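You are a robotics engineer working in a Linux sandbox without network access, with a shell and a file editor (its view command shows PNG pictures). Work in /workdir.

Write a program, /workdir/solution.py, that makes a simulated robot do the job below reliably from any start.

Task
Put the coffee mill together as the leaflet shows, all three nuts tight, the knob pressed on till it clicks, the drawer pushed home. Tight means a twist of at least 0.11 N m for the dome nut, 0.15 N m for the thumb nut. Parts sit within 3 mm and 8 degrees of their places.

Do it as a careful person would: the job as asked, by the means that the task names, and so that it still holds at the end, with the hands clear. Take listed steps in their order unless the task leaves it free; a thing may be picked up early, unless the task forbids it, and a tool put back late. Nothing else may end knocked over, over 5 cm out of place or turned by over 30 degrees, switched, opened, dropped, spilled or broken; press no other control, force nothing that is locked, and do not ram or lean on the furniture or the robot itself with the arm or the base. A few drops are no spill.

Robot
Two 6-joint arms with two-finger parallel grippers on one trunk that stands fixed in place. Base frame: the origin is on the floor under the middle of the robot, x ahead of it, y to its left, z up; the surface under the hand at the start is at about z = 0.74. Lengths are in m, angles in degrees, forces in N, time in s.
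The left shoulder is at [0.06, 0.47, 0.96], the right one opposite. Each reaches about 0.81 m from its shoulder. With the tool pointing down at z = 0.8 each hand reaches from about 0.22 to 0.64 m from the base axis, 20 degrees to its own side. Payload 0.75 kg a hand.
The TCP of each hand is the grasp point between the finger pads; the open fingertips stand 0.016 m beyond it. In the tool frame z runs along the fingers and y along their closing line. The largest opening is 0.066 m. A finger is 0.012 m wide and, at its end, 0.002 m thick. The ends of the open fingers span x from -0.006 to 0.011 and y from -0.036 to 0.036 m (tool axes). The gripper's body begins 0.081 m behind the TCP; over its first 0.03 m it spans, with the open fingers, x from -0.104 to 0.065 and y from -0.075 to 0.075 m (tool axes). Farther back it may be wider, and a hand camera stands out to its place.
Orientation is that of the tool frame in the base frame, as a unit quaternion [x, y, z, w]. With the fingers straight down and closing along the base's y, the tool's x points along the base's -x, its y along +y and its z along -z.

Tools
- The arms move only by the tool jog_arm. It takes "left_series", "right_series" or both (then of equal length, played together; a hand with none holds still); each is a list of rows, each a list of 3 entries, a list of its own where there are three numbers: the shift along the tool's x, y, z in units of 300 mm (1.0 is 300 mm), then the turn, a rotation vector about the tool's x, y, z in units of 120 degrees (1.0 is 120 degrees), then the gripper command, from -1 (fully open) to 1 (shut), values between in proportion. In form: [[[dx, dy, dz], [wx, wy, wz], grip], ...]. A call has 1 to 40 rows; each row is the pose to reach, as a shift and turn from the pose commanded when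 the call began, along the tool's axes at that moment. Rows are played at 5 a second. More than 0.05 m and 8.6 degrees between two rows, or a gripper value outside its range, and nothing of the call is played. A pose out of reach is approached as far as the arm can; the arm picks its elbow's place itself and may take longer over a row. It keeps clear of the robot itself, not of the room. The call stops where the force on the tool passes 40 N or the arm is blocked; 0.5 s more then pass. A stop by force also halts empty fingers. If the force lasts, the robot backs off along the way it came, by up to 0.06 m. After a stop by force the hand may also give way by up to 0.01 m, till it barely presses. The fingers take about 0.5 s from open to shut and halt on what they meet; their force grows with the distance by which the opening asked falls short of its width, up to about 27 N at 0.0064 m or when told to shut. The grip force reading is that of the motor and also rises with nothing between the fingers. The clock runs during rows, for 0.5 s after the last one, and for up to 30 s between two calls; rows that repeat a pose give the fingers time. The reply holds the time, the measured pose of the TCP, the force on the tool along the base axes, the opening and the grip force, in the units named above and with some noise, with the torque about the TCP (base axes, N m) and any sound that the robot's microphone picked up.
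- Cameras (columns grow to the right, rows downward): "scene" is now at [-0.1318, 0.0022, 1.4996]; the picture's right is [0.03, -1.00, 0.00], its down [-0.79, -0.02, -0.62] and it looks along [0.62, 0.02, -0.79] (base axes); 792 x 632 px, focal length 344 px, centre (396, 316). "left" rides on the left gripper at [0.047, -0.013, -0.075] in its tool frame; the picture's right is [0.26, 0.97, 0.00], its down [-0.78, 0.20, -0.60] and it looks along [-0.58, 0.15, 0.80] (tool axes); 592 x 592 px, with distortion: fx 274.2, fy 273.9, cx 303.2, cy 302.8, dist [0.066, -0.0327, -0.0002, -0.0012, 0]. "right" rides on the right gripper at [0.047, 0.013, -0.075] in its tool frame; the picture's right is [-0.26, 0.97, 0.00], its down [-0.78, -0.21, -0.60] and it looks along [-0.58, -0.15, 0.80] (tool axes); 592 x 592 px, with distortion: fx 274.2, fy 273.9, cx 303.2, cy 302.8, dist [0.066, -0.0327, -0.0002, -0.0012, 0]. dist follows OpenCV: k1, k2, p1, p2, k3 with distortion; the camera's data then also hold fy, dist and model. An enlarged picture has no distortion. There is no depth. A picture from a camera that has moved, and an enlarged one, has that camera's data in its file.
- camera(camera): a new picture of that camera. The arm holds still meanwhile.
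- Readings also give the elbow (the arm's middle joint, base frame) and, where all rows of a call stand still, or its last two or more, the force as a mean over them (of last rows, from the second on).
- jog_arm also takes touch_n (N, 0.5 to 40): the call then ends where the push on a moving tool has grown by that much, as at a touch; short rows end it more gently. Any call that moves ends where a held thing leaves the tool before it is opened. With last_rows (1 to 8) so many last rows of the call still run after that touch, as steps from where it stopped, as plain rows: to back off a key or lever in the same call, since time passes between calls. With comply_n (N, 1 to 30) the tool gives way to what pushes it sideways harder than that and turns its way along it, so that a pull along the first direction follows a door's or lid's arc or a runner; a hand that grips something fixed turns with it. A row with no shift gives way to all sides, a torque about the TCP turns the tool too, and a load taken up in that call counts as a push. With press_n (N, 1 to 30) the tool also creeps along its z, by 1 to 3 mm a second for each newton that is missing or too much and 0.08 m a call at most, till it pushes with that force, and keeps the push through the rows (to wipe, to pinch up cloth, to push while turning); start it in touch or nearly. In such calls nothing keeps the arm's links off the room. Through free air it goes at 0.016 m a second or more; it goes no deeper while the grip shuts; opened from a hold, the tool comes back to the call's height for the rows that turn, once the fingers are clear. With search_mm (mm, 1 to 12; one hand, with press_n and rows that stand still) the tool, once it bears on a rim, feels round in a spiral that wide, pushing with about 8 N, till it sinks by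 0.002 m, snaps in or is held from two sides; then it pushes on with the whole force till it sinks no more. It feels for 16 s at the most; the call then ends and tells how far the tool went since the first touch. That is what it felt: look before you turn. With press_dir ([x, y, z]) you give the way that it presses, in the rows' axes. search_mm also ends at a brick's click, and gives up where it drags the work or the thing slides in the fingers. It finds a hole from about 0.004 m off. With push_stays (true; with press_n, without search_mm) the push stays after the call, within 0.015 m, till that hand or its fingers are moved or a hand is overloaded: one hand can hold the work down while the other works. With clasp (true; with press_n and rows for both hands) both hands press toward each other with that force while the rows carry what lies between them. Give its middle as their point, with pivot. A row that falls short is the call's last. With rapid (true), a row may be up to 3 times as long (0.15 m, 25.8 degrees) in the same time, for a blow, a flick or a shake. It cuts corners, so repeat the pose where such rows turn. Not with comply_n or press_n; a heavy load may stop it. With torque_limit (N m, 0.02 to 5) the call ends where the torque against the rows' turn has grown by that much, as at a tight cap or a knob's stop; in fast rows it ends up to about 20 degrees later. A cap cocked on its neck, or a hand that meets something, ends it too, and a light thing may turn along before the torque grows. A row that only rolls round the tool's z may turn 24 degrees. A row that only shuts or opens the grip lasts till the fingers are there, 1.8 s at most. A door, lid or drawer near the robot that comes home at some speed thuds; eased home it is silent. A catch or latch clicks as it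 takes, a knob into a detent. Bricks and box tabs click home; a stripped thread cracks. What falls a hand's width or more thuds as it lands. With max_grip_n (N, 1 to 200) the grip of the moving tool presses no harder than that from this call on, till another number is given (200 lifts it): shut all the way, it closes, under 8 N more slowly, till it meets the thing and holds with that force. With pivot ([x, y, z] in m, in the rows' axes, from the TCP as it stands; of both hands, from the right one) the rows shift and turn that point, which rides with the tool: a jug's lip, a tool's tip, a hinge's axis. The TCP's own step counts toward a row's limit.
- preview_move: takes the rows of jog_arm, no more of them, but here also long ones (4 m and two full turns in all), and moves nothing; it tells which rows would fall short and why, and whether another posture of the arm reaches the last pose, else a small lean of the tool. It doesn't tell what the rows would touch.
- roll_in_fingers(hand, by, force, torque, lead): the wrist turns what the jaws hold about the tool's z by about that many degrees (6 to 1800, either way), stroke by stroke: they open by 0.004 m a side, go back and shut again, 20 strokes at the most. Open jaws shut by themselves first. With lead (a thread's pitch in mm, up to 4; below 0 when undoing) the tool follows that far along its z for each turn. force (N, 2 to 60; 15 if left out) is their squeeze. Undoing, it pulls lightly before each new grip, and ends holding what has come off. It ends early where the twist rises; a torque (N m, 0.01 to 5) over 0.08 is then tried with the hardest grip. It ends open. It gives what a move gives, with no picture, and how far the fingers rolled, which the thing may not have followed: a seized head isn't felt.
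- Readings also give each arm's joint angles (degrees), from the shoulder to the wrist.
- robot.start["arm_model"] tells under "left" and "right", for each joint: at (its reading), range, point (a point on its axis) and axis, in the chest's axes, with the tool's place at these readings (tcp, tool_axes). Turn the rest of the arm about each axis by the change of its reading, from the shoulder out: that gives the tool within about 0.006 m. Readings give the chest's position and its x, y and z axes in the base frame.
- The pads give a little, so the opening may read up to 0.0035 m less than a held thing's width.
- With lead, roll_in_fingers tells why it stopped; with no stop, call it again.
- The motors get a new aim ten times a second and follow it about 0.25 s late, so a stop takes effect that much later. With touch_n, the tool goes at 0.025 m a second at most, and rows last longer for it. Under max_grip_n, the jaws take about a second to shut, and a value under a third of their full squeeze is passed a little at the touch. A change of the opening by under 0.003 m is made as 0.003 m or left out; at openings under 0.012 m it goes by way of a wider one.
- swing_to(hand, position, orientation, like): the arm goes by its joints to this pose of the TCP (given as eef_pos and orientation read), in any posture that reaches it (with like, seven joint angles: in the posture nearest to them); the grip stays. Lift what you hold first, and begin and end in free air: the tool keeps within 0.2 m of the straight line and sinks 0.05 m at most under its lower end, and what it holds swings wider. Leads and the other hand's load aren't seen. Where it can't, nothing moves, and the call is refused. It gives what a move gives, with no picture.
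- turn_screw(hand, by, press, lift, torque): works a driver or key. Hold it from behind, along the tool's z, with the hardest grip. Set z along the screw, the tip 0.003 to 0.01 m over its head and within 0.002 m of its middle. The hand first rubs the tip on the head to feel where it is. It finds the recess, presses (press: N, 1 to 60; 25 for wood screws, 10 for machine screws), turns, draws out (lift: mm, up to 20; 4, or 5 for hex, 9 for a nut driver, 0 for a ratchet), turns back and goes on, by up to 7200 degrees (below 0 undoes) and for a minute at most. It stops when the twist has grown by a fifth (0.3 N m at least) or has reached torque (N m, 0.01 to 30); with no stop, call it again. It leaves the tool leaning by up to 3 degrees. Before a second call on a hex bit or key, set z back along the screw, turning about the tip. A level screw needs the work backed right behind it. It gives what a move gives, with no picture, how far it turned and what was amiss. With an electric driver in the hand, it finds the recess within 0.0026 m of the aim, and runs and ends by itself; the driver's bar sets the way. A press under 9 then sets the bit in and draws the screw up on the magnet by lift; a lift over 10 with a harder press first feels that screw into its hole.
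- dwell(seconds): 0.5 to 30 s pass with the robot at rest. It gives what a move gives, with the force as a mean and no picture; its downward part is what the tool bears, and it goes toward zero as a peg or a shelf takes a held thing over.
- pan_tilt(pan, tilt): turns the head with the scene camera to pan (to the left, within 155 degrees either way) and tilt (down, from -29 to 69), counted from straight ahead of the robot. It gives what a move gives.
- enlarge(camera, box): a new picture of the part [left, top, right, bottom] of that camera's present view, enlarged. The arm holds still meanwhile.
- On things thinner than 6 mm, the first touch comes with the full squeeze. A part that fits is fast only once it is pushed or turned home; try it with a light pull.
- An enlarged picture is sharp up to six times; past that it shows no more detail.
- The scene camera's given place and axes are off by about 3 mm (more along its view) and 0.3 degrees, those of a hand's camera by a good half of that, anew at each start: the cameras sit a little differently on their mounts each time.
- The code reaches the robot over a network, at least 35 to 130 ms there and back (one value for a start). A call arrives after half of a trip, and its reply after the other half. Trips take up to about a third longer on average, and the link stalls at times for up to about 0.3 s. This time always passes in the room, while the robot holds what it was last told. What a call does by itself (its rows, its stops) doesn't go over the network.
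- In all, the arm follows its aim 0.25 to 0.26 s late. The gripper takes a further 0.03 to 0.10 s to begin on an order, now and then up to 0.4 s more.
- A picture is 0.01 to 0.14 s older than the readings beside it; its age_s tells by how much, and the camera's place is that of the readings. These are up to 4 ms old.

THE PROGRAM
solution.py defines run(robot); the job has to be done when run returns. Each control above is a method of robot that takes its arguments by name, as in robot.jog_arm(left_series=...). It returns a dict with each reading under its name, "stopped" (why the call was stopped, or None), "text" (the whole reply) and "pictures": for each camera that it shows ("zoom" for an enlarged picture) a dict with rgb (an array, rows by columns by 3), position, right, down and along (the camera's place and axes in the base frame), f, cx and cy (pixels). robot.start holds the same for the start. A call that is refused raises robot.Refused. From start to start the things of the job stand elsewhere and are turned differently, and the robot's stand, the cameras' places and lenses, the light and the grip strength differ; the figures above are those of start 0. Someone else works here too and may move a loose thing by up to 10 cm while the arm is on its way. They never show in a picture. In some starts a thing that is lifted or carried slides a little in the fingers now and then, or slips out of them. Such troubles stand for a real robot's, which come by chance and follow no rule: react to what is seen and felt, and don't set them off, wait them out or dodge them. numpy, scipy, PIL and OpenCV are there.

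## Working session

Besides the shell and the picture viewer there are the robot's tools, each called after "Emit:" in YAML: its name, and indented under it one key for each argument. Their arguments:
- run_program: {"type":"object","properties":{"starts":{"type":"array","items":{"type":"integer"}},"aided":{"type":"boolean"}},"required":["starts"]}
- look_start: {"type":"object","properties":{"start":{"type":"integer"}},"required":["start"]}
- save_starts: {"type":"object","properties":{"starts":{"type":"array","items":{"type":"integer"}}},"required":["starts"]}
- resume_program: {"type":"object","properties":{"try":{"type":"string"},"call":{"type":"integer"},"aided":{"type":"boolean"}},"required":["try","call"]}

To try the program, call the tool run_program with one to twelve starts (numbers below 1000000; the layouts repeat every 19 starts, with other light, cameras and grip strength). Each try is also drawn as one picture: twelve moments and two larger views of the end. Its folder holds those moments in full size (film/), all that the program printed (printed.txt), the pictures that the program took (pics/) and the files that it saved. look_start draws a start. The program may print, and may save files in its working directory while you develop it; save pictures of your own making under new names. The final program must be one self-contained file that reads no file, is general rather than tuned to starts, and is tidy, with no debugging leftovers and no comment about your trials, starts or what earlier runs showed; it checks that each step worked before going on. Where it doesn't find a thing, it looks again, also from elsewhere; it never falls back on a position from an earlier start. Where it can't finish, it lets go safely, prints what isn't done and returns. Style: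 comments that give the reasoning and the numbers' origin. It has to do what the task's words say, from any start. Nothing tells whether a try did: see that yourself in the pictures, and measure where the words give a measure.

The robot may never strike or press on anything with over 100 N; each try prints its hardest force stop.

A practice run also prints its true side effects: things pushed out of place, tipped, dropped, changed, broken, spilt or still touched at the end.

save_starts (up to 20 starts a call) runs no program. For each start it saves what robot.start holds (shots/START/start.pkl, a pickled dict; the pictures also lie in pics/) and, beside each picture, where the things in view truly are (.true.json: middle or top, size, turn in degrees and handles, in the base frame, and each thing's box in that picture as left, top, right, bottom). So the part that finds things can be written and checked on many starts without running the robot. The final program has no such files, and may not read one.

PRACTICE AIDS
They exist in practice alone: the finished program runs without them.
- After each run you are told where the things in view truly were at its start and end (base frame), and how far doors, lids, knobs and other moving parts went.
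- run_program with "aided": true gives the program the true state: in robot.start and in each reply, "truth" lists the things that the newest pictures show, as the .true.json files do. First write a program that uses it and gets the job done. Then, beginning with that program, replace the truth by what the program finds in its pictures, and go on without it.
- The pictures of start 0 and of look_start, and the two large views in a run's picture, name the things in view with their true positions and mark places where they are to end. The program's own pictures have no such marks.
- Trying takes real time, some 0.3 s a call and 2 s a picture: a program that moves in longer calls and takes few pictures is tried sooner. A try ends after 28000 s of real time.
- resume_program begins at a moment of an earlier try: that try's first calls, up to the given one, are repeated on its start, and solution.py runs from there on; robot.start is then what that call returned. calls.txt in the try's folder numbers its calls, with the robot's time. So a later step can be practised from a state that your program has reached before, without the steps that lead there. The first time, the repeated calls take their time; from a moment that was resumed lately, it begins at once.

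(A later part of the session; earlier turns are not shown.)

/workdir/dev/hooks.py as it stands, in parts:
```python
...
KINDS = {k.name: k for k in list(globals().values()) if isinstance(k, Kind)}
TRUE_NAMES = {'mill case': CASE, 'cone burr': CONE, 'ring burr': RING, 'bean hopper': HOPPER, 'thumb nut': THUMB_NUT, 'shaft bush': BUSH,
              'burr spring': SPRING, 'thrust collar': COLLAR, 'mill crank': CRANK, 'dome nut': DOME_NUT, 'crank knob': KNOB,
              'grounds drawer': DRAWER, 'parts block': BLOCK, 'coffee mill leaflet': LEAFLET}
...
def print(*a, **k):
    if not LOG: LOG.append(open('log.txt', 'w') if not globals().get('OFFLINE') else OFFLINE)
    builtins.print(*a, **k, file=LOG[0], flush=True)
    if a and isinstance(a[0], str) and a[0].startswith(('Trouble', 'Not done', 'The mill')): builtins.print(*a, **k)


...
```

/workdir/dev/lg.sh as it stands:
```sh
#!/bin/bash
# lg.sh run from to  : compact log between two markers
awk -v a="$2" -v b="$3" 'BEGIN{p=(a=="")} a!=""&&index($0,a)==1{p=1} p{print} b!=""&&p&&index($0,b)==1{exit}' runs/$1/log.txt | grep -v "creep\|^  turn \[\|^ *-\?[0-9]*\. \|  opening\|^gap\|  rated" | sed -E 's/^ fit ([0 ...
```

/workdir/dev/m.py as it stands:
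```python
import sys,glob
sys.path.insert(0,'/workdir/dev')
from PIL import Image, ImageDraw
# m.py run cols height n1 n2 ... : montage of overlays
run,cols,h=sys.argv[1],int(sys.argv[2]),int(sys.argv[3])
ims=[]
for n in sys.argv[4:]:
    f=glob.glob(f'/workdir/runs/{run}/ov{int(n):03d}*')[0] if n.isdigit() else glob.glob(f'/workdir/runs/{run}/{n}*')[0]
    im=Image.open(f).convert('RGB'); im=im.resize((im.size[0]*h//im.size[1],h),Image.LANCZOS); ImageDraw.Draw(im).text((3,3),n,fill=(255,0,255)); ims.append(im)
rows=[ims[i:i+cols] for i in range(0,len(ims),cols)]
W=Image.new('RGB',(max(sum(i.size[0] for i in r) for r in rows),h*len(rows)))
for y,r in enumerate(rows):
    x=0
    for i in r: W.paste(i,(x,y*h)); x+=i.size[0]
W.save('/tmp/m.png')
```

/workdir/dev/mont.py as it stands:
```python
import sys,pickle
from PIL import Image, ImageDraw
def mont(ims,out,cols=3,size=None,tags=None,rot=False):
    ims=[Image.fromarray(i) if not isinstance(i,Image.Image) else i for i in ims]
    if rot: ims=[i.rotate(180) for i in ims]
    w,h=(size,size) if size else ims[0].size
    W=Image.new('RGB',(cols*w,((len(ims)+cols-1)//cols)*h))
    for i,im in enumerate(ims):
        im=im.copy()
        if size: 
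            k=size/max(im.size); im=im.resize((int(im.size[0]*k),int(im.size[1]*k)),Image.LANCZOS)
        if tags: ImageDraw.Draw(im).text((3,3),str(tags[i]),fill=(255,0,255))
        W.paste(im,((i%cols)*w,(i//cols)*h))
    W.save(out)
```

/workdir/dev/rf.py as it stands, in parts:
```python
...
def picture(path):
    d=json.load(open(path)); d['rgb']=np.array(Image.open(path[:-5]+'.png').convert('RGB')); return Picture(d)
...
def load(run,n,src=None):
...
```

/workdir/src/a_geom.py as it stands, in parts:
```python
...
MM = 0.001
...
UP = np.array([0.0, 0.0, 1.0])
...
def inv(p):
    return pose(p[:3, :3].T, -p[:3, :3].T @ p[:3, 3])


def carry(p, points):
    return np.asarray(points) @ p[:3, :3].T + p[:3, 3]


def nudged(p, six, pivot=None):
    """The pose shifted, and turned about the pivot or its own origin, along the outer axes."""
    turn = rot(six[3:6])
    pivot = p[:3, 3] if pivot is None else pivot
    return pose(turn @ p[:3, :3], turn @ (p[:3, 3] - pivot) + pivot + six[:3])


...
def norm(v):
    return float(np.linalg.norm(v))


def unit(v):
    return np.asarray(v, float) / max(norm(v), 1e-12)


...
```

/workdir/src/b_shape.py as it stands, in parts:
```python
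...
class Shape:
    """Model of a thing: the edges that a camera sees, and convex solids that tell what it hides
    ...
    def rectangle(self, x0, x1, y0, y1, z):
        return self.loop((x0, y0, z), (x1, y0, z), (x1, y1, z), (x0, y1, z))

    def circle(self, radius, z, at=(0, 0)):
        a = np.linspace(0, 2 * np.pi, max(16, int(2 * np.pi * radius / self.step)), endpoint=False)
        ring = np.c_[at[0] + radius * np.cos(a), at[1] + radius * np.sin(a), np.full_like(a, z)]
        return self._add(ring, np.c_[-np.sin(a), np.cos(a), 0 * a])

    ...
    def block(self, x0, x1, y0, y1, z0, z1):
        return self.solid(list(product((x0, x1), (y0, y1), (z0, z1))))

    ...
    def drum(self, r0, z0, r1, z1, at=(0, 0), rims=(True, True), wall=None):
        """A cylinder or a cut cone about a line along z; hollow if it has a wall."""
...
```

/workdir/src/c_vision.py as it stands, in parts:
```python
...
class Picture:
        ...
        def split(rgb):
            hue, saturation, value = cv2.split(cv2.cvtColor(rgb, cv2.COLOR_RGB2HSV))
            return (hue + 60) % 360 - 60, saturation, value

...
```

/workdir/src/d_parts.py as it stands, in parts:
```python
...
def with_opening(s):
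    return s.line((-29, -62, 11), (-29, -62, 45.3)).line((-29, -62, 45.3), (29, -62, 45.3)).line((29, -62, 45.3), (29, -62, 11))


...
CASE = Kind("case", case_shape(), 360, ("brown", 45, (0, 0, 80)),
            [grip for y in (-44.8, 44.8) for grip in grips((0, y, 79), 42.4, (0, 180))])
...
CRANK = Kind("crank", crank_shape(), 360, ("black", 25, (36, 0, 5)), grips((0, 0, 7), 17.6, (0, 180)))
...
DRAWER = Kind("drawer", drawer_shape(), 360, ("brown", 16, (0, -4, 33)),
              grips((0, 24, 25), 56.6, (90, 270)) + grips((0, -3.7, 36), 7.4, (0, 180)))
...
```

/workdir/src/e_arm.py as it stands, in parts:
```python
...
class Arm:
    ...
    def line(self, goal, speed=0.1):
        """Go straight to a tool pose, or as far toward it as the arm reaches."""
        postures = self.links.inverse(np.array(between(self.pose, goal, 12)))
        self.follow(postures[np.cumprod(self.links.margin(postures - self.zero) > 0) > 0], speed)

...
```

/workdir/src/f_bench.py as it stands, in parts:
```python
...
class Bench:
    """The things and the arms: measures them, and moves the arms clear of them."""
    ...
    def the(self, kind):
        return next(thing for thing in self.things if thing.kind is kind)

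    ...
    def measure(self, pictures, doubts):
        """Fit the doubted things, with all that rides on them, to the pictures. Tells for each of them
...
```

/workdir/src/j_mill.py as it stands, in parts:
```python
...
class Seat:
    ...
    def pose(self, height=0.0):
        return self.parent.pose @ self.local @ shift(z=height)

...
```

```bash
cd /workdir; cat > dev/bias.py <<'E'
# depth bias of held parts against the truth, relative to the part they go onto
import sys; sys.path.insert(0,'/workdir/dev')
from rf import *
from builtins import print
rows={}
for run in sys.argv[1:]:
  for f in sorted(glob.glob(f'/workdir/runs/{run}/fit*.pkl')):
    d=pickle.load(open(f,'rb'))
    if len(d['cams'])<2: continue
    arms={s:P for s,P,g in d['arms']}; loc=[l for _,l,_ in d['things']]
    for i,axes,spread,pivot,x in d['doubts']: loc[i]=nudged(loc[i],x@axes,pivot)
    def W(i):
        p=d['things'][i][2]
        return loc[i] if p is None else (arms[p] if isinstance(p,str) else W(p))@loc[i]
    held=[i for i,t in enumerate(d['things']) if isinstance(t[2],str)]
    T=[t for t in d['truth'] if t['centre'][0]<1 and t['name'] in TRUE_NAMES]
    def err(i):
        k=KINDS[d['things'][i][0]]; m=carry(W(i),k.shape.middle*([0,0,1] if k not in (CRANK,DRAWER) else 1))
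        own=[np.array(t['centre']) for t in T if TRUE_NAMES[t['name']] is k]
        if not own: return None
        c=min(own,key=lambda c:norm(c-m)); return m-c
    if not held: continue
    h=held[0]; k=d['things'][h][0]
    refs=[i for i,t in enumerate(d['things']) if t[0] in ('case','hopper') and t[1] is not None and (t[0]=='case' or t[2] is not None and not isinstance(t[2],str))]
    e=err(h); er=[err(i) for i in refs]; er=[v for v in er if v is not None]
    if e is None or not er: continue
    e=(e-np.mean(er,0))/MM
    if norm(e)>6: continue
    cam=d['cams'][0][0]; los=unit(carry(W(h),KINDS[k].shape.middle)-cam[:3,3]); side=unit(np.cross(los,UP)); up=np.cross(side,los)
    hor=unit(los*[1,1,0])
    rows.setdefault(k,[]).append((run,f[-7:-4],e@los,e@side,e@up,e@hor,e[2]))
for k,r in rows.items():
    print(k)
    for run in sorted({x[0] for x in r}):
        a=np.array([x[2:] for x in r if x[0]==run]); print('  ',run,len(a),'los/side/up',a.mean(0)[:3],'hor/z',a.mean(0)[3:],'sd',a.std(0)[:3], 'first',a[0][3], 'second', a[min(1,len(a)-1)][3].round(1))
E
python dev/bias.py 035_start0 035_start3 035_start8 040_start1 040_start10 040_start17 040_start18 2>&1 | sed -E 's/first (-?[0-9]+\.[0-9])[0-9]*/first \1/'
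```

```text
cone burr
   035_start0 2 los/side/up [-1.  -0.2  0.8] hor/z [-0.2  1.3] sd [0.8 0.1 0.4] first 0.6 second -1.1
   035_start3 2 los/side/up [-1.6  0.5 -0.4] hor/z [-1.2  1.2] sd [0.1 0.2 0.2] first -1.2 second -1.1
   035_start8 2 los/side/up [-1.4 -1.5  0.4] hor/z [-0.6  1.3] sd [0.6 0.1 0.1] first -0.1 second -1.0
   040_start1 2 los/side/up [-0.6  0.4 -0.1] hor/z [-0.4  0.4] sd [0.2 0.  0.3] first -0.0 second -0.7
   040_start10 2 los/side/up [-0.8  0.6 -0.1] hor/z [-0.6  0.5] sd [0.2 0.2 0.2] first -0.5 second -0.5
   040_start17 2 los/side/up [-2.3 -0.6 -0.4] hor/z [-1.5  1.8] sd [0.1 0.1 0.4] first -1.1 second -1.8
   040_start18 2 los/side/up [-1.8 -0.2 -0.7] hor/z [-1.5  1.2] sd [0.1 0.4 0.1] first -1.3 second -1.7
ring burr
   035_start0 7 los/side/up [-0.7  0.2 -0.7] hor/z [-0.8  0.6] sd [0.4 0.4 0.4] first -0.8 second -0.7
   035_start3 3 los/side/up [-0.7  0.6  0.6] hor/z [0.2 0.9] sd [0.2 0.3 0.5] first -0.3 second 0.4
   035_start8 6 los/side/up [-1.6 -1.1  0.2] hor/z [-0.9  1.4] sd [0.6 0.5 0.3] first -0.9 second -0.7
   040_start1 4 los/side/up [ 0.4 -0.3  0.7] hor/z [0.8 0.2] sd [0.4 0.4 0.2] first 0.9 second 0.9
   040_start10 3 los/side/up [-0.8  0.1  0.1] hor/z [-0.5  0.6] sd [0.7 0.4 0.5] first -0.0 second 0.3
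   040_start17 3 los/side/up [-1.6 -0.9  0.1] hor/z [-0.8  1.4] sd [0.1 0.2 0.3] first -1.0 second -0.8
   040_start18 3 los/side/up [-1.  -0.4 -0.3] hor/z [-0.7  0.7] sd [0.5 0.2 0.6] first -1.0 second -0.5
hopper
   035_start0 3 los/side/up [-1.4  0.9  0.2] hor/z [-0.6  1.3] sd [0.4 0.4 0.1] first -0.9 second -0.8
   035_start3 7 los/side/up [-1.6 -1.  -0.1] hor/z [-1.1  1.1] sd [0.2 0.5 0.3] first -1.1 second -0.7
   035_start8 3 los/side/up [-1.2 -0.   1.1] hor/z [0.3 1.6] sd [0.2 0.3 0.2] first 0.5 second 0.0
   040_start1 3 los/side/up [-1.4  0.5 -0. ] hor/z [-1.   1.1] sd [0.4 0.1 0.2] first -1.0 second -1.0
   040_start10 3 los/side/up [-1.1 -0.3  0.4] hor/z [-0.4  1.1] sd [0.2 0.2 0.3] first -0.3 second -0.6
   040_start17 3 los/side/up [-0.3 -0.7  1.1] hor/z [0.7 0.9] sd [0.2 0.1 0.4] first 1.1 second 0.3
   040_start18 3 los/side/up [-1.3  0.3  0.7] hor/z [-0.5  1.4] sd [0.3 0.3 0.1] first -0.8 second -0.5
thumb nut
   035_start0 7 los/side/up [-0.2  0.7  0. ] hor/z [-0.1  0.2] sd [0.6 0.9 0.4] first 0.9 second 0.3
   035_start3 4 los/side/up [ 0.2 -0.2 -0.1] hor/z [-0.  -0.3] sd [0.8 0.5 0.5] first 0.2 second 0.2
   035_start8 4 los/side/up [ 0.4 -0.2  0.5] hor/z [ 0.7 -0. ] sd [1.1 0.4 0.2] first 1.6 second 1.1
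   040_start1 2 los/side/up [ 0.2  0.2 -0.4] hor/z [-0.2 -0.3] sd [0.2 0.3 0.4] first -0.4 second -0.0
   040_start10 6 los/side/up [-0.5 -0.1 -0.1] hor/z [-0.3  0.5] sd [0.3 0.5 0.1] first -0.3 second -0.1
   040_start17 4 los/side/up [-0.4 -0.1  0.4] hor/z [0.2 0.7] sd [0.8 0.5 0.3] first 0.6 second 0.7
   040_start18 13 los/side/up [-0.1  0.2 -0.3] hor/z [-0.3 -0.1] sd [0.4 0.5 0.6] first 0.1 second 0.2
bush
   035_start3 5 los/side/up [-0.7 -0.1 -0.1] hor/z [-0.5  0.6] sd [0.5 0.3 0.4] first -1.4 second -0.6
   035_start8 2 los/side/up [-1.2 -0.3 -0.7] hor/z [-1.3  0.6] sd [0.1 0.  0.3] first -1.4 second -1.1
   040_start10 2 los/side/up [-0.1  1.   0.3] hor/z [0.2 0.3] sd [0.9 0.8 0. ] first 0.8 second -0.5
   040_start17 2 los/side/up [-0.9 -0.3  0.1] hor/z [-0.5  0.8] sd [0.4 0.2 0.2] first -0.0 second -0.9
   040_start18 13 los/side/up [-0.6 -0.2 -0.5] hor/z [-0.8  0.2] sd [0.5 0.3 0.4] first -0.7 second -0.5
spring
   035_start3 2 los/side/up [ 3.9 -0.2  0.1] hor/z [ 2.4 -3. ] sd [0.  0.2 0. ] first 2.4 second 2.3
   035_start8 2 los/side/up [ 2.5 -1.2 -0.2] hor/z [ 1.2 -2.2] sd [0.4 0.2 0.2] first 1.1 second 1.2
   040_start10 2 los/side/up [-3.3  1.1  0.3] hor/z [-2.1  2.6] sd [0.2 0.5 0.5] first -2.5 second -1.6
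collar
   035_start3 2 los/side/up [ 1.3 -0.8 -0.3] hor/z [ 0.6 -1.2] sd [0.2 0.4 0.1] first 0.7 second 0.4
   035_start8 2 los/side/up [-0.8  1.   0.1] hor/z [-0.3  0.7] sd [0.1 0.1 0.1] first -0.1 second -0.4
   040_start10 2 los/side/up [ 0.8 -0.3  0. ] hor/z [ 0.4 -0.7] sd [0.5 0.  0.1] first 0.0 second 0.8
crank
   035_start3 2 los/side/up [ 0.1 -0.9 -0.1] hor/z [ 0.  -0.2] sd [0.4 0.3 0.1] first 0.2 second -0.2
   035_start8 2 los/side/up [-1.7  0.5  0.6] hor/z [-1.   1.4] sd [0.  0.1 0.1] first -0.9 second -1.1
   040_start10 2 los/side/up [-1.4 -0.3 -0.4] hor/z [-1.4  0.5] sd [0.3 0.2 0. ] first -1.1 second -1.6
dome nut
   035_start3 2 los/side/up [ 0.2 -1.1  0.1] hor/z [ 0.2 -0.1] sd [0.3 0.3 0.1] first 0.1 second 0.3
   035_start8 2 los/side/up [0.5 0.8 0.3] hor/z [ 0.5 -0.3] sd [0.1 0.1 0.3] first 0.7 second 0.2
   040_start10 2 los/side/up [ 0.2 -0.6 -0.5] hor/z [-0.3 -0.5] sd [0.2 0.1 0.1] first -0.0 second -0.5
knob
   035_start3 2 los/side/up [1.6 1.2 1.3] hor/z [ 1.9 -0.9] sd [0.3 0.1 0.3] first 2.3 second 1.5
   035_start8 2 los/side/up [-1.3  0.4  0.3] hor/z [-1.1  0.9] sd [0.5 0.5 0.3] first -0.4 second -1.6
   040_start10 2 los/side/up [1.4 0.1 0.2] hor/z [ 1.3 -0.4] sd [0.4 0.1 0.2] first 1.5 second 1.1
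```

```bash
cd /workdir; bash dev/lg.sh 040_start17 "=== s08" "" 220; grep "rated" runs/040_start17/log.txt | grep -i "spring\|block"; python dev/m.py 040_start17 2 600 70 71; cat runs/040_start17/printed.txt | tail -20
```

```text
=== s08 at call 482 t 789.5 cpu 99
plan spring left 0.37 tilt 0 0
F70 c484 t798 
F71 c486 t800 
Trouble: there is no room for the fingers round the spring.
Trouble: no hand can take the spring to its place.
Trouble: no hand can take the spring to its place.
Not done: the spring put in, the collar put in, the crank put in, the dome nut tight, the knob pressed on, the drawer pushed home.
  rated parts block 0.7 [430.4 400.6] 0 99
  rated spring 0.46 [449.9 479.9] 0 0
  rated spring 0.38 [ 881.  -229.7] 90 -110
  rated spring 0.38 [ 881.  -229.7] 90 -110
Trouble: there is no room for the fingers round the spring.
Trouble: no hand can take the spring to its place.
Trouble: no hand can take the spring to its place.
Not done: the spring put in, the collar put in, the crank put in, the dome nut tight, the knob pressed on, the drawer pushed home.
calls 515 t 838.1 pics 128 cpu 122
```

View /tmp/m.png

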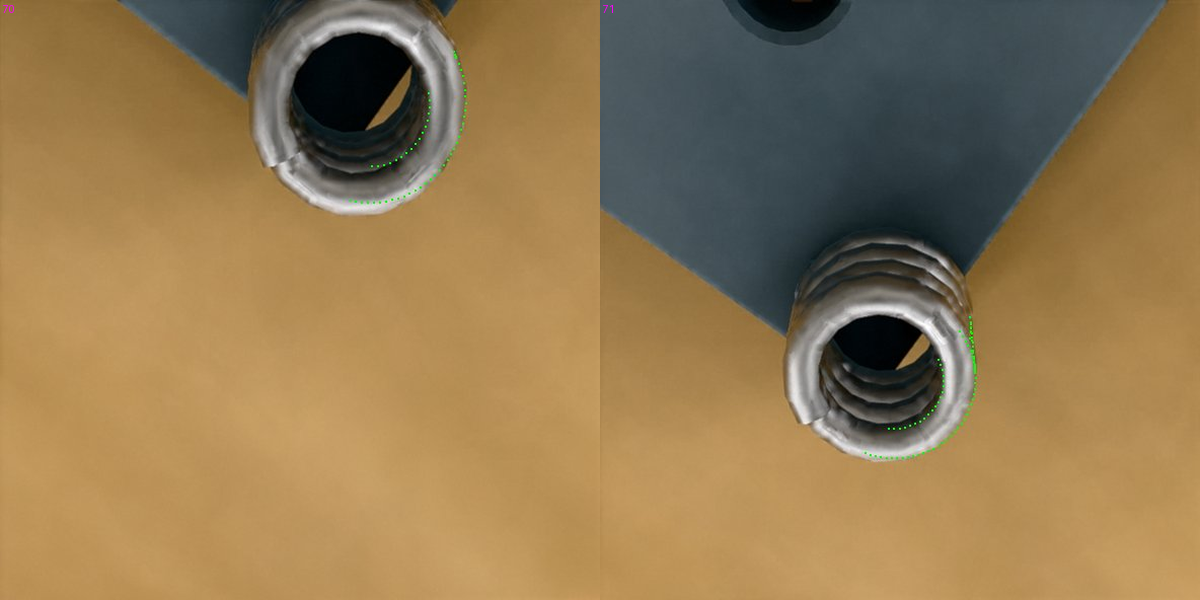

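```bash
cd /workdir; grep -h "^   \[" runs/0*/log.txt | sed -E 's/^ *\[[0-9]+ //; s/[-0-9.]+/N/g' | cut -c1-150 | sort | uniq -c | sort -rn | head -30; grep -H "Trouble" runs/03[5-9]*/log.txt runs/040*/log.txt | cut -c1-120 | sort | uniq -c
```

```text
    339 swing_to] None stops so far: N, the hardest at N N
     56 jog_arm] None stops so far: N, the hardest at N N
     40 jog_arm] None left hand out of reach, approached as far as the arm can: row N (row N: joint N at its end (N is at the shoulder); short by N m and N de
     19 jog_arm] stopped in row N (right hand): the torque grew by the amount asked; the commanded pose is now the measured one stopped in row N (right hand):
     17 jog_arm] stopped in row N (left hand): the torque grew by the amount asked; the commanded pose is now the measured one stopped in row N (left hand): t
      7 jog_arm] stopped in row N (right hand): the held thing left the tool; the commanded pose is now the measured one stopped in row N (right hand): the he
      6 jog_arm] stopped in row N (left hand): it sank and bears again, or is held from two sides; the commanded pose is now the measured one the left tool we
      2 pan_tilt] None stops so far: N, the hardest at N N
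      2 jog_arm] stopped in row N (right hand): it sank and bears again, or is held from two sides; the commanded pose is now the measured one the right tool 
      2 jog_arm] stopped in row N (left hand): the force on the tool passed its limit at N N (the readings are from after the stop); the commanded pose is now
      2 jog_arm] None the left tool went since the first touch: [N, N, N]
      1 jog_arm] stopped in row N (left hand): the torque grew by the amount asked; the commanded pose is now the measured one left hand out of reach, approac
      1 jog_arm] None heard: snap
      4 runs/035_start0/log.txt:Trouble: a thumb nut is not to be seen.
      1 runs/035_start0/log.txt:Trouble: the hopper is not where it was seen.
      1 runs/035_start0/log.txt:Trouble: the right arm was stopped on its way.
      1 runs/035_start0/log.txt:Trouble: the thumb nut does not get tight.
      1 runs/035_start0/log.txt:Trouble: the thumb nut is not to be seen in its place.
      6 runs/035_start2/log.txt:Trouble: the collar has slipped in the fingers.
      1 runs/035_start2/log.txt:Trouble: the collar is not where it was seen.
      5 runs/035_start3/log.txt:Trouble: the collar has slipped in the fingers.
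      1 runs/035_start3/log.txt:Trouble: the knob is not to be seen in its place.
      5 runs/035_start3/log.txt:Trouble: the knob is not to be seen.
      1 runs/035_start8/log.txt:Trouble: the crank is not where it was seen.
      1 runs/035_start8/log.txt:Trouble: the knob is not pressed on.
      3 runs/036_start4/log.txt:Trouble: no hand can take the drawer to its place.
      3 runs/036_start5/log.txt:Trouble: the drawer does not go into the opening.
      1 runs/036_start6/log.txt:Trouble: the case is not where it was seen.
      2 runs/036_start6/log.txt:Trouble: the drawer does not go into the opening.
      1 runs/036_start7/log.txt:Trouble: the ring burr is not where it was seen.
      1 runs/037_start1/log.txt:Trouble: the drawer does not go into the opening.
      3 runs/037_start5/log.txt:Trouble: the drawer does not go into the opening.
      3 runs/037_start6/log.txt:Trouble: no hand can push the drawer.
      2 runs/038_start10/log.txt:Trouble: the drawer does not go into the opening.
      1 runs/038_start10/log.txt:Trouble: the left arm was stopped on its way.
      1 runs/040_start1/log.txt:Trouble: the case does not get within reach.
      2 runs/040_start1/log.txt:Trouble: the fingers met something above the thumb nut.
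      1 runs/040_start1/log.txt:Trouble: the thumb nut is not where it was seen.
      2 runs/040_start10/log.txt:Trouble: no hand can take the knob to its place.
      1 runs/040_start10/log.txt:Trouble: the knob has slipped in the fingers.
      2 runs/040_start17/log.txt:Trouble: no hand can take the spring to its place.
      1 runs/040_start17/log.txt:Trouble: there is no room for the fingers round the spring.
      1 runs/040_start18/log.txt:Trouble: the bush does not go into its place.
      1 runs/040_start18/log.txt:Trouble: the thumb nut does not get tight.
      5 runs/040_start18/log.txt:Trouble: there is no free spot for the bush.
```

```bash
cd /workdir; python - <<'E'
import sys; sys.path.insert(0,'/workdir/dev')
from rf import *
from builtins import print
import glob
ims=[]
for run in ('040_start17','040_start1','040_start18'):
    d=pickle.load(open(f'/workdir/runs/{run}/fit010.pkl','rb'))
    B=[l for k,l,_ in d['things'] if k=='parts block'][0]
    best=[]
    for f in glob.glob(f'/workdir/runs/{run}/pics/*.json'):
        if 'true' in f: continue
        m=json.load(open(f)); v=B[:3,3]-m['position']; z=v@m['along']
        if z>0:
            u=np.array([v@m['right'],v@m['down']])/z*m['f']+[m['cx'],m['cy']]
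            if (u>60).all() and (u<530).all(): best.append((m['f']/z,f,u))
    for s,f,u in sorted(best,key=lambda b:-b[0])[:2]:
        p=picture(f); r=int(s*.1); im=p.rgb[max(int(u[1])-r,0):int(u[1])+r,max(int(u[0])-r,0):int(u[0])+r]; ims.append(cv2.resize(im,(500,500),interpolation=cv2.INTER_CUBIC)); print(f,s)
mont(ims,'/tmp/a.png',3)
E
```

```text
/workdir/runs/040_start17/pics/125_zoom.json 3954.8253041116986
/workdir/runs/040_start17/pics/128_zoom.json 3881.784834439967
/workdir/runs/040_start1/pics/191_right.json 748.0877630709814
/workdir/runs/040_start1/pics/158_right.json 746.620948489248
/workdir/runs/040_start18/pics/542_zoom.json 1567.4676861227265
/workdir/runs/040_start18/pics/009_zoom.json 1567.4676861227265
```

View /tmp/a.png

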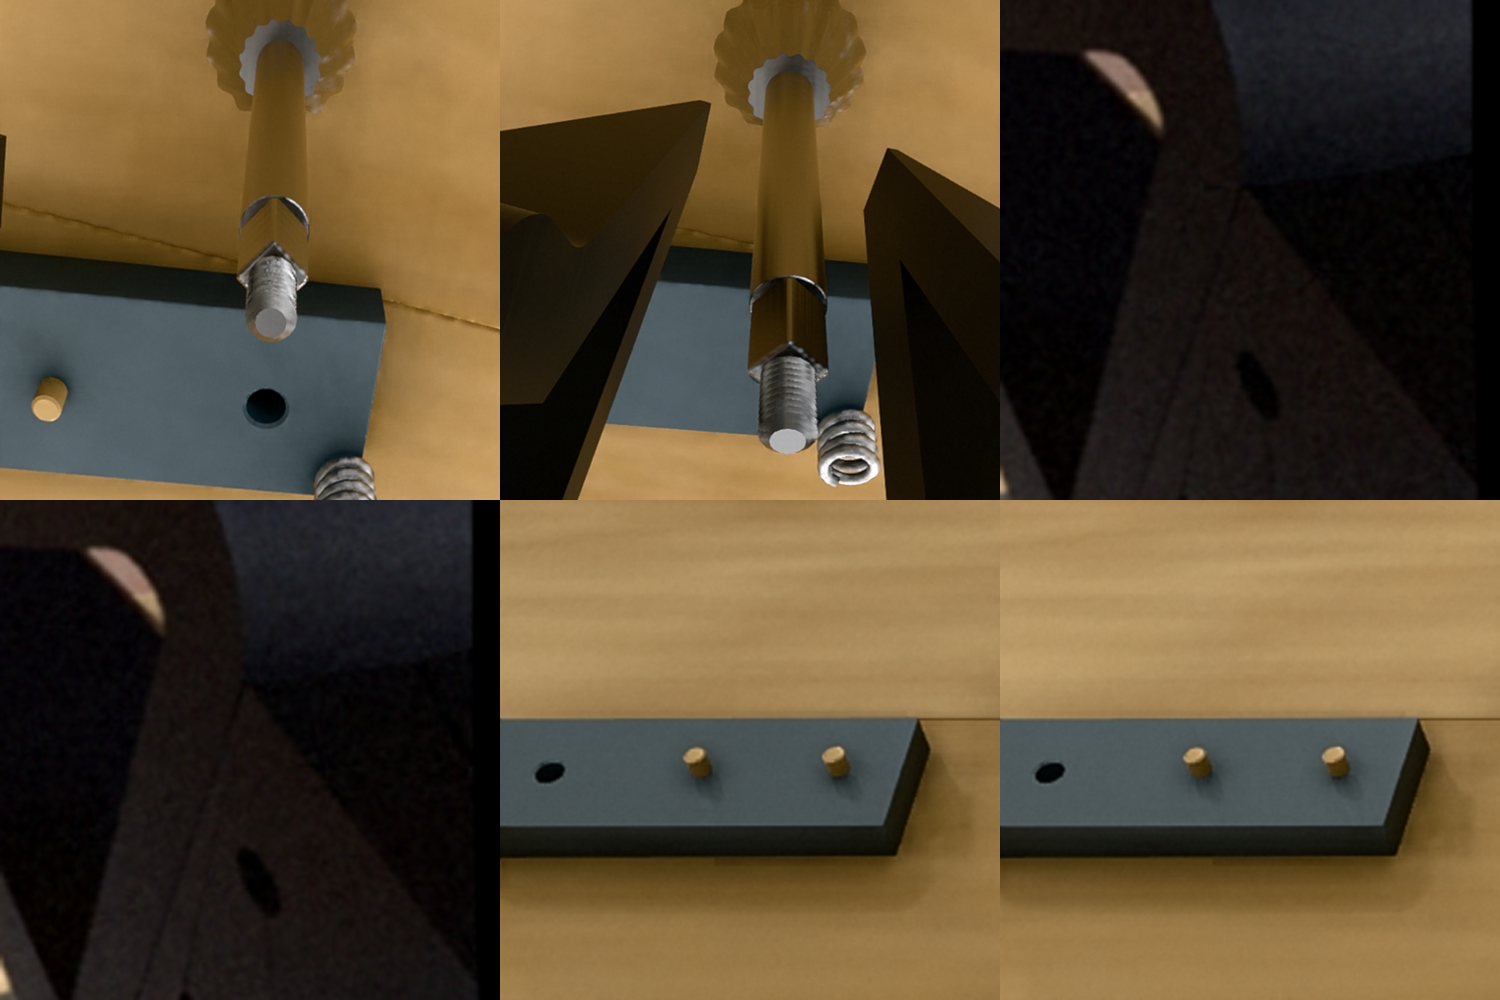

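```bash
cd /workdir; grep -l "left the tool" runs/*/log.txt; awk '/^=== s06/{p=1} p{print}' runs/040_start1/log.txt | grep -v rated | cut -c1-170 | tail -48; ls runs/040_start1/film
```

```text
runs/035_start0/log.txt
runs/035_start3/log.txt
runs/035_start8/log.txt
runs/040_start10/log.txt
   creep [  0.4  -0.1 -11.8] [ 0.1 -0.  -0.2] lead [ 0.7 -0.2 -0.4] f [2.1 3.8 5.6]
   creep [ 0.3 -0.1 -8.1] [ 0.1 -0.2 -0.2] lead [ 0.8 -0.3  0.3] f [2.  4.  5.8]
   creep [ 0.3 -0.3 -5.5] [-0.1 -0.3  0.1] lead [ 1.  -0.6 -0.1] f [2.3 3.1 6.2]
   creep [-0.7  0.1 -2.1] [0.  0.1 0.1] lead [-0.5  0.2  0.3] f [3.9 2.8 5.7]
   creep [-0.2  0.9  0.6] [0.  0.  0.3] lead [-0.5  1.1  0. ] f [3.  2.4 6.4]
pick thumb nut right miss [ 0.8 -0.6  0.4] [ 0.1 -0.   0.3]
gap 0.0198 0.0209
 fit 80 call 486 t 771.4: thumb nut [-0.3 -0.1 -0.1] [-0. -0.1 0. ] | thumb:0.76(234)
 fit 81 call 488 t 774.1: thumb nut [ 0.1 0. -0.2] [-0.1 -0.1 -0. ] | thumb:0.79(234)
   creep [ -1.    1.6 -47.4] [-0.2 -0.2  0.2] lead [-0.2  3.   3.4] f [-0.1 -1.5  4.6]
   creep [  1.3   0.3 -30. ] [ 0.2 -0.2 -0.4] lead [1.  3.  2.7] f [-0.2 -2.6  4.5]
   creep [ -0.7  -2.3 -13.9] [-0.3  0.3  0.3] lead [0.2 0.9 0.9] f [2.8 2.4 4.3]
   creep [ -0.   -1.4 -10.5] [-0.3  0.3  0.3] lead [1.2 0.3 1.8] f [1.7 3.9 4.4]
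   creep [ 0.2 -0.6 -8.3] [-0.3  0.3  0.3] lead [1.5 0.5 1.6] f [2.7 4.2 4.3]
   creep [ 0.9  1.2 -4.2] [ 0.2  0.1 -0.3] lead [2.3 1.8 3.1] f [-1.7 -1.2  4.1]
   creep [ 0.9  1.2 -4.2] [ 0.2 -0.1 -0.4] lead [2.6 2.4 0.6] f [-6.4 -8.5  9.4]
down 4.219058834999068
plan thumb nut left 2.11 tilt 10 10
 fit 82 call 500 t 793.9: thumb nut [-0.2 -0.7 1.5] [-0.  0.1 0. ] | thumb:0.95(304)
   creep [  0.7  -2.6 -22.4] [-0.2 -0.1  0.1] lead [ 1.1 -2.7  6.7] f [ 1.9 -6.   4.2]
   creep [ 0.  -0.5 -5.8] [-0.2 -0.   0.2] lead [ 1.  -2.9  5.3] f [-1.7  2.5  4. ]
   creep [ 0.4 -1.  -0.6] [-0.3 -0.1  0.1] lead [ 1.3 -3.7  6.5] f [-1.4  5.7  4.3]
 fit 83 call 503 t 796.6: thumb nut [-0.3 -0.  0.3] [-0.1 -0.3 0. ] | thumb:0.84(314)
   creep [ -0.1  -1.4 -18.1] [-0.4 -0.3  0.2] lead [ 1.3 -4.1  6.7] f [-1.4  5.7  4.3]
   creep [  0.1  -1.5 -12.8] [-0.7 -0.3  0.1] lead [ 0.9 -5.   9. ] f [-7.8 23.2  3. ]
   creep [ -0.   -0.7 -10.7] [-0.6 -0.5 -0.4] lead [ 0.8 -4.9  8.1] f [-6.1 18.5  3.8]
   creep [-1.1  2.3 -9.6] [ 0.3  0.1 -0.3] lead [-0.3 -2.4  6.3] f [ 1.7 -6.   3. ]
   creep [ 0.1 -0.1 -3.8] [-0.1  0.  -0.1] lead [ 0.4 -3.7  9. ] f [ 2.5 -8.8  3.2]
   creep [-0.   0.2 -3.4] [ 0.   0.1 -0.1] lead [ 0.9 -3.2  6.5] f [ 1.7 -6.6  5.1]
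   creep [-0.3  0.4 -3.1] [ 0.1  0.3 -0.1] lead [ 1.  -2.8  3.8] f [  2.6 -12.3   9.3]
Trouble: the fingers met something above the thumb nut.
  opening -1 43 0.06 72
plan thumb nut left 1.95 tilt 10 10
 fit 84 call 524 t 829.6: thumb nut [-1.2 -1.9 1.4] [-0.  0.1 0. ] | thumb:0.94(302)
   creep [ -0.2  -4.5 -21.3] [-0.5 -0.2 -0.1] lead [ 1.2 -3.4  8. ] f [-8.4 23.3  1.6]
   creep [ 0.3 -2.8 -2.5] [-0.8 -0.3 -0. ] lead [ 1.5 -5.7  8.7] f [-7.1 22.2  3. ]
   creep [-0.3 -1.7  2.1] [-0.8 -0.3 -0. ] lead [ 0.9 -5.9  9.3] f [-6.9 23.1  4.1]
 fit 85 call 527 t 832.2: thumb nut [-0.2 -0.  0.5] [-0.1 -0.3 0. ] | thumb:0.84(314)
   creep [ -0.6  -2.  -15.2] [-0.7 -0.5 -0.1] lead [ 1.  -6.3  9.6] f [-6.9 23.1  4.1]
   creep [ -1.1   1.6 -12.4] [ 0.1  0.  -0.2] lead [ 0.2 -3.9  9.4] f [ 3.1 -9.4  2.2]
   creep [ -0.9   1.7 -11.1] [ 0.4  0.1 -0.1] lead [-0.1 -3.1  7.7] f [ 2.8 -8.5  4.1]
   creep [ 0.3  0.1 -6.1] [ 0.  -0.1  0. ] lead [ 0.6 -3.9  9.7] f [  4.1 -10.1   3.3]
   creep [ 0.1 -0.1 -5.3] [ 0.1 -0.1  0.1] lead [ 0.9 -4.   7.5] f [0.8 1.3 4.3]
   creep [ 0.   0.3 -3.7] [0.1 0.  0.1] lead [ 0.9 -3.7  6.1] f [-3.3  8.1  4.4]
   creep [-0.4  0.4 -3.5] [ 0.2  0.1 -0.1] lead [ 0.5 -3.4  3.3] f [-2.3  6.8  7.1]
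   creep [-0.6  0.7 -3.5] [ 0.3  0.1 -0.2] lead [ 0.1 -3.   0.3] f [-5.2 12.3 10.5]
Trouble: the fingers met something above the thumb nut.
Not done: the second thumb nut tight, the bush put in, the spring put in, the collar put in, the crank put in, the dome nut tight, the knob pressed on, the drawer pushed 
00_0s.png
01_56s.png
02_82s.png
03_124s.png
04_158s.png
05_217s.png
06_276s.png
07_380s.png
08_474s.png
09_668s.png
10_764s.png
11_850s.png
```

```bash
cd /workdir; grep -h "TRUE hopper\|TRUE ring\|TRUE cone\|TRUE bush\|TRUE spring\|TRUE collar\|TRUE knob" runs/035*/log.txt runs/040*/log.txt | cut -c1-100 | sort -k2,2 -s; grep -h "left the tool" -B1 -A1 runs/040_start10/log.txt | cut -c1-150
```

```text
  TRUE bush [  0.5   0.9 109. ] yaw -112 tilt 0 | mine [  0.2  -0.1 110.1] -105 | case [358.  -3.] 1
  TRUE bush [  0.   0. 109.] yaw 36 tilt 0 | mine [  0.1  -0.  110.6] 135 | case [366. -20.] 148.0
  TRUE bush [  0.6  -0.8 109. ] yaw -157 tilt 0 | mine [ -0.1  -0.4 110.1] -135 | case [381. -26.] 1
  TRUE bush [ -0.7  -0.7 109. ] yaw -132 tilt 0 | mine [ -0.1  -0.4 109.9] 165 | case [361.  30.] 13
  TRUE collar [  1.4   0.4 143. ] yaw -1 tilt 0 | mine [  0.7  -0.9 143.1] -120 | case [358.  -3.] 1
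  TRUE collar [  0.   0. 143.] yaw 129 tilt 0 | mine [ -0.4   0.4 145.2] -120 | case [366. -20.] 148
  TRUE collar [  0.   0. 143.] yaw 9 tilt 0 | mine [ -0.7   0.3 144.7] -119 | case [381. -26.] 141.0
  TRUE cone burr [-0.2  1.  60. ] yaw -166 tilt 0 | mine [ 0.   0.1 60.5] 165 | case [361. -85.] 168
  TRUE cone burr [-0.7 -0.7 60. ] yaw -36 tilt 0 | mine [-0.1 -0.2 61.2] 180 | case [365.  31.] 132.
  TRUE cone burr [ 1.4  0.4 60. ] yaw -36 tilt 0 | mine [-0.1 -0.3 61. ] 144 | case [358.  -3.] 119.
  TRUE cone burr [-0.5  0.8 60. ] yaw 72 tilt 0 | mine [ 0.3 -0.  61.3] 150 | case [359. -27.] 147.0
  TRUE cone burr [ 0.  0. 60.] yaw 74 tilt 0 | mine [ 0.3 -0.  61.6] 163 | case [366. -20.] 148.0
  TRUE cone burr [ 0.  0. 60.] yaw 74 tilt 0 | mine [ 0.3 -0.  61.6] 163 | case [366. -20.] 148.0
  TRUE cone burr [ 0.  0. 60.] yaw -129 tilt 0 | mine [ 0.1 -0.  61.3] -75 | case [357.  28.] 48.0
  TRUE cone burr [ 0.  0. 60.] yaw 31 tilt 0 | mine [-0.2 -0.3 60.8] -150 | case [367. -27.] 142.0
  TRUE cone burr [ 0.6 -0.8 60. ] yaw 28 tilt 0 | mine [-0.2 -0.3 61.2] -153 | case [381. -26.] 141.
  TRUE cone burr [ 0.  0. 60.] yaw -46 tilt 0 | mine [-0.  -0.5 61.1] 165 | case [356.  26.] 139.0
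  TRUE cone burr [ 0.  0. 60.] yaw -56 tilt 0 | mine [-0.1  0.1 60.4] 180 | case [423. 122.] 166.0
  TRUE hopper [ 0.  0. 80.] yaw 180 tilt 0 | mine [-0.2 -0.3 81.4] 0 | case [361. -85.] 168.0
  TRUE hopper [ 0.7 -0.7 80. ] yaw 180 tilt 0 | mine [ 0.7  0.1 81.2] 0 | case [365.  31.] 132.0
  TRUE hopper [ 0.  0. 80.] yaw 0 tilt 0 | mine [-0.1 -0.5 81.4] 0 | case [359. -27.] 147.0
  TRUE hopper [ 0.7  0.7 80. ] yaw -1 tilt 0 | mine [ 0.5  0.  80.8] 179 | case [357.  28.] 48.0
  TRUE hopper [-0.8 -0.6 80. ] yaw -180 tilt 0 | mine [-0.1 -0.2 81.4] 0 | case [367. -27.] 142.0
  TRUE hopper [ 0.  0. 80.] yaw 180 tilt 0 | mine [ 0.1 -0.3 81.5] 0 | case [356.  26.] 139.0
  TRUE hopper [-0.2  1.  80. ] yaw 0 tilt 0 | mine [-0.1  0.1 81.4] -180 | case [423. 122.] 166.0
  TRUE knob [ 69.5 -29.4 161. ] yaw 167 tilt 2 | mine [ 74.5  -1.4 162.2] -3 | case [358.  -2.] 119.
  TRUE knob [ 72.3 -23.2 161. ] yaw 111 tilt 2 | mine [ 72.5 -22.9 164.7] -92 | case [366. -20.] 148
  TRUE ring burr [ 0.  0. 72.] yaw 0 tilt 0 | mine [-0.  -0.  72.6] 2 | case [361. -86.] 168.0
  TRUE ring burr [ 0.  0. 72.] yaw 0 tilt 0 | mine [-0.4  0.5 72.8] -90 | case [365.  31.] 132.0
  TRUE ring burr [-0.5  0.8 72. ] yaw -180 tilt 0 | mine [ 0.1  0.  72.7] -90 | case [359. -27.] 147
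  TRUE ring burr [ 0.  0. 72.] yaw 0 tilt 0 | mine [ 0.4  0.2 72.7] 0 | case [357.  28.] 48.0
  TRUE ring burr [ 0.  0. 72.] yaw 90 tilt 0 | mine [-0.  -0.5 72.8] -90 | case [367. -27.] 142.0
  TRUE ring burr [ 0.  0. 72.] yaw 90 tilt 0 | mine [-0.3 -0.4 73. ] 179 | case [356.  26.] 139.0
  TRUE ring burr [ 0.  0. 72.] yaw -90 tilt 0 | mine [ 0.  -0.2 72.8] 179 | case [423. 122.] 166.0
  TRUE spring [  0.9  -0.5 127. ] yaw 25 tilt 0 | mine [  0.1  -0.7 129.3] -165 | case [358.  -3.] 1
  TRUE spring [  0.   0. 127.] yaw 24 tilt 0 | mine [ -0.2   0.2 131.1] 150 | case [366. -20.] 148.0
  TRUE spring [  0.   0. 127.] yaw -123 tilt 0 | mine [  0.4  -0.3 130.3] -90 | case [381. -26.] 141
hand [ 1.8 -0.7  0.6] trim [-0.5 -0.6 -3.1]
   [290 jog_arm] stopped in row 20 (right hand): the held thing left the tool; the commanded pose is now the measured one stopped in row 20 (right han
turn 0 idle -0.04 16.2 [-3.9 -4.1 -0.7] 26
```

```bash
cd /workdir; cat > dev/cs.py <<'E'
import sys,re; sys.path.insert(0,'/workdir/dev')
from rf import *
from builtins import print
Bench.fitted=lambda s,p,si,x,sl: SUP.append({t.kind.name:[round(q.support,2) for q in o] for t,o in si.items()}); Bench.see_opening=lambda s,p:None
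SUP=[]
fits=[]
for run in ('040_start1','040_start10','040_start17','040_start18'):
    L=open(f'/workdir/runs/{run}/log.txt').read().split('\n')
    for i,l in enumerate(L):
        m=re.match(r'  TRUE (hopper|ring burr|cone burr|bush)',l)
        if m and L[i-1].startswith(' fit') and m.group(1)+' [' in L[i-1]: fits.append((run,int(L[i-1].split()[1]),m.group(1)))
data=[(f,load(f[0],f[1])) for f in fits]
def make(a=86,b=66,z=80,z2=72.5,r=23.6):
    s = Shape(1.5).rectangle(-a,a,-b,b,z).rectangle(-a,a,-b,b,z2)
    s.rectangle(-r,r,-r,r, 80).rectangle(-16, 16, -16, 16, 72).circle(10.3, 72.3)
    s.rectangle(-87.6, 87.6, -67.4, 67.4, 6.5).block(-87.6, 87.6, -67.4, 67.4, 0, 6.5)
    with_opening(s).block(-82, 82, -62, 62, 6.5, 72)
    for side in (-1, 1):
        s.block(r * side, a * side, -b, b, z2, z).block(-25, 25, r * side, b * side, z2, z)
        s.drum(3, 80, 3, 92, (70 * side, 0), (True, False)).circle(2.1, 93, (70 * side, 0))
        s.line((82 * side, -62, 8), (82 * side, -62, 72)).line((82 * side, 62, 8), (82 * side, 62, 72))
    return s
Z={'hopper':80,'ring burr':72,'cone burr':60,'bush':109}
for P in eval(sys.argv[1]):
    CASE.shape=make(**P); out={}; SUP.clear()
    for (run,n,k),(b,pics,doubts,d) in data:
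        keep=[t.local for t in b.things]
        b.measure(pics,doubts); t=b.the(KINDS[k]); l=(inv(b.the(CASE).pose)@t.pose)[:3,3]/MM-[0,0,Z[k]]
        hor=unit((inv(b.the(CASE).pose)[:3,:3]@(t.pose[:3,3]-pics[0].pose[:3,3]))*[1,1,0])
        out.setdefault(k,[]).append((l[2],l@hor))
        for t,l in zip(b.things,keep): t.local=l
    print(P,{k:np.mean(v,0).round(2).tolist() for k,v in out.items()},np.mean([s['case'] for s in SUP],0).round(3).tolist(),flush=True)
E
timeout 550 python dev/cs.py "[{},dict(a=85.4,b=65.5),dict(z=79.3),dict(a=85.5,b=65.5,z=79.5),dict(a=85.4,b=65.5,r=23.4)]"
```

```text
{} {'cone burr': [0.95, 0.14], 'ring burr': [0.84, -0.01], 'hopper': [1.27, 0.2], 'bush': [0.99, -0.12]} [0.965, 0.768]
{'a': 85.4, 'b': 65.5} {'cone burr': [0.48, 0.31], 'ring burr': [0.13, 0.32], 'hopper': [0.62, 0.35], 'bush': [0.73, -0.01]} [0.963, 0.791]
{'z': 79.3} {'cone burr': [0.66, 0.22], 'ring burr': [0.33, 0.17], 'hopper': [0.72, 0.4], 'bush': [0.89, -0.08]} [0.958, 0.779]
{'a': 85.5, 'b': 65.5, 'z': 79.5} {'cone burr': [0.32, 0.33], 'ring burr': [-0.21, 0.34], 'hopper': [0.39, 0.5], 'bush': [0.53, 0.04]} [0.965, 0.757]
{'a': 85.4, 'b': 65.5, 'r': 23.4} {'cone burr': [0.36, 0.31], 'ring burr': [0.12, 0.21], 'hopper': [0.59, 0.37], 'bush': [0.72, -0.01]} [0.965, 0.774]
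```

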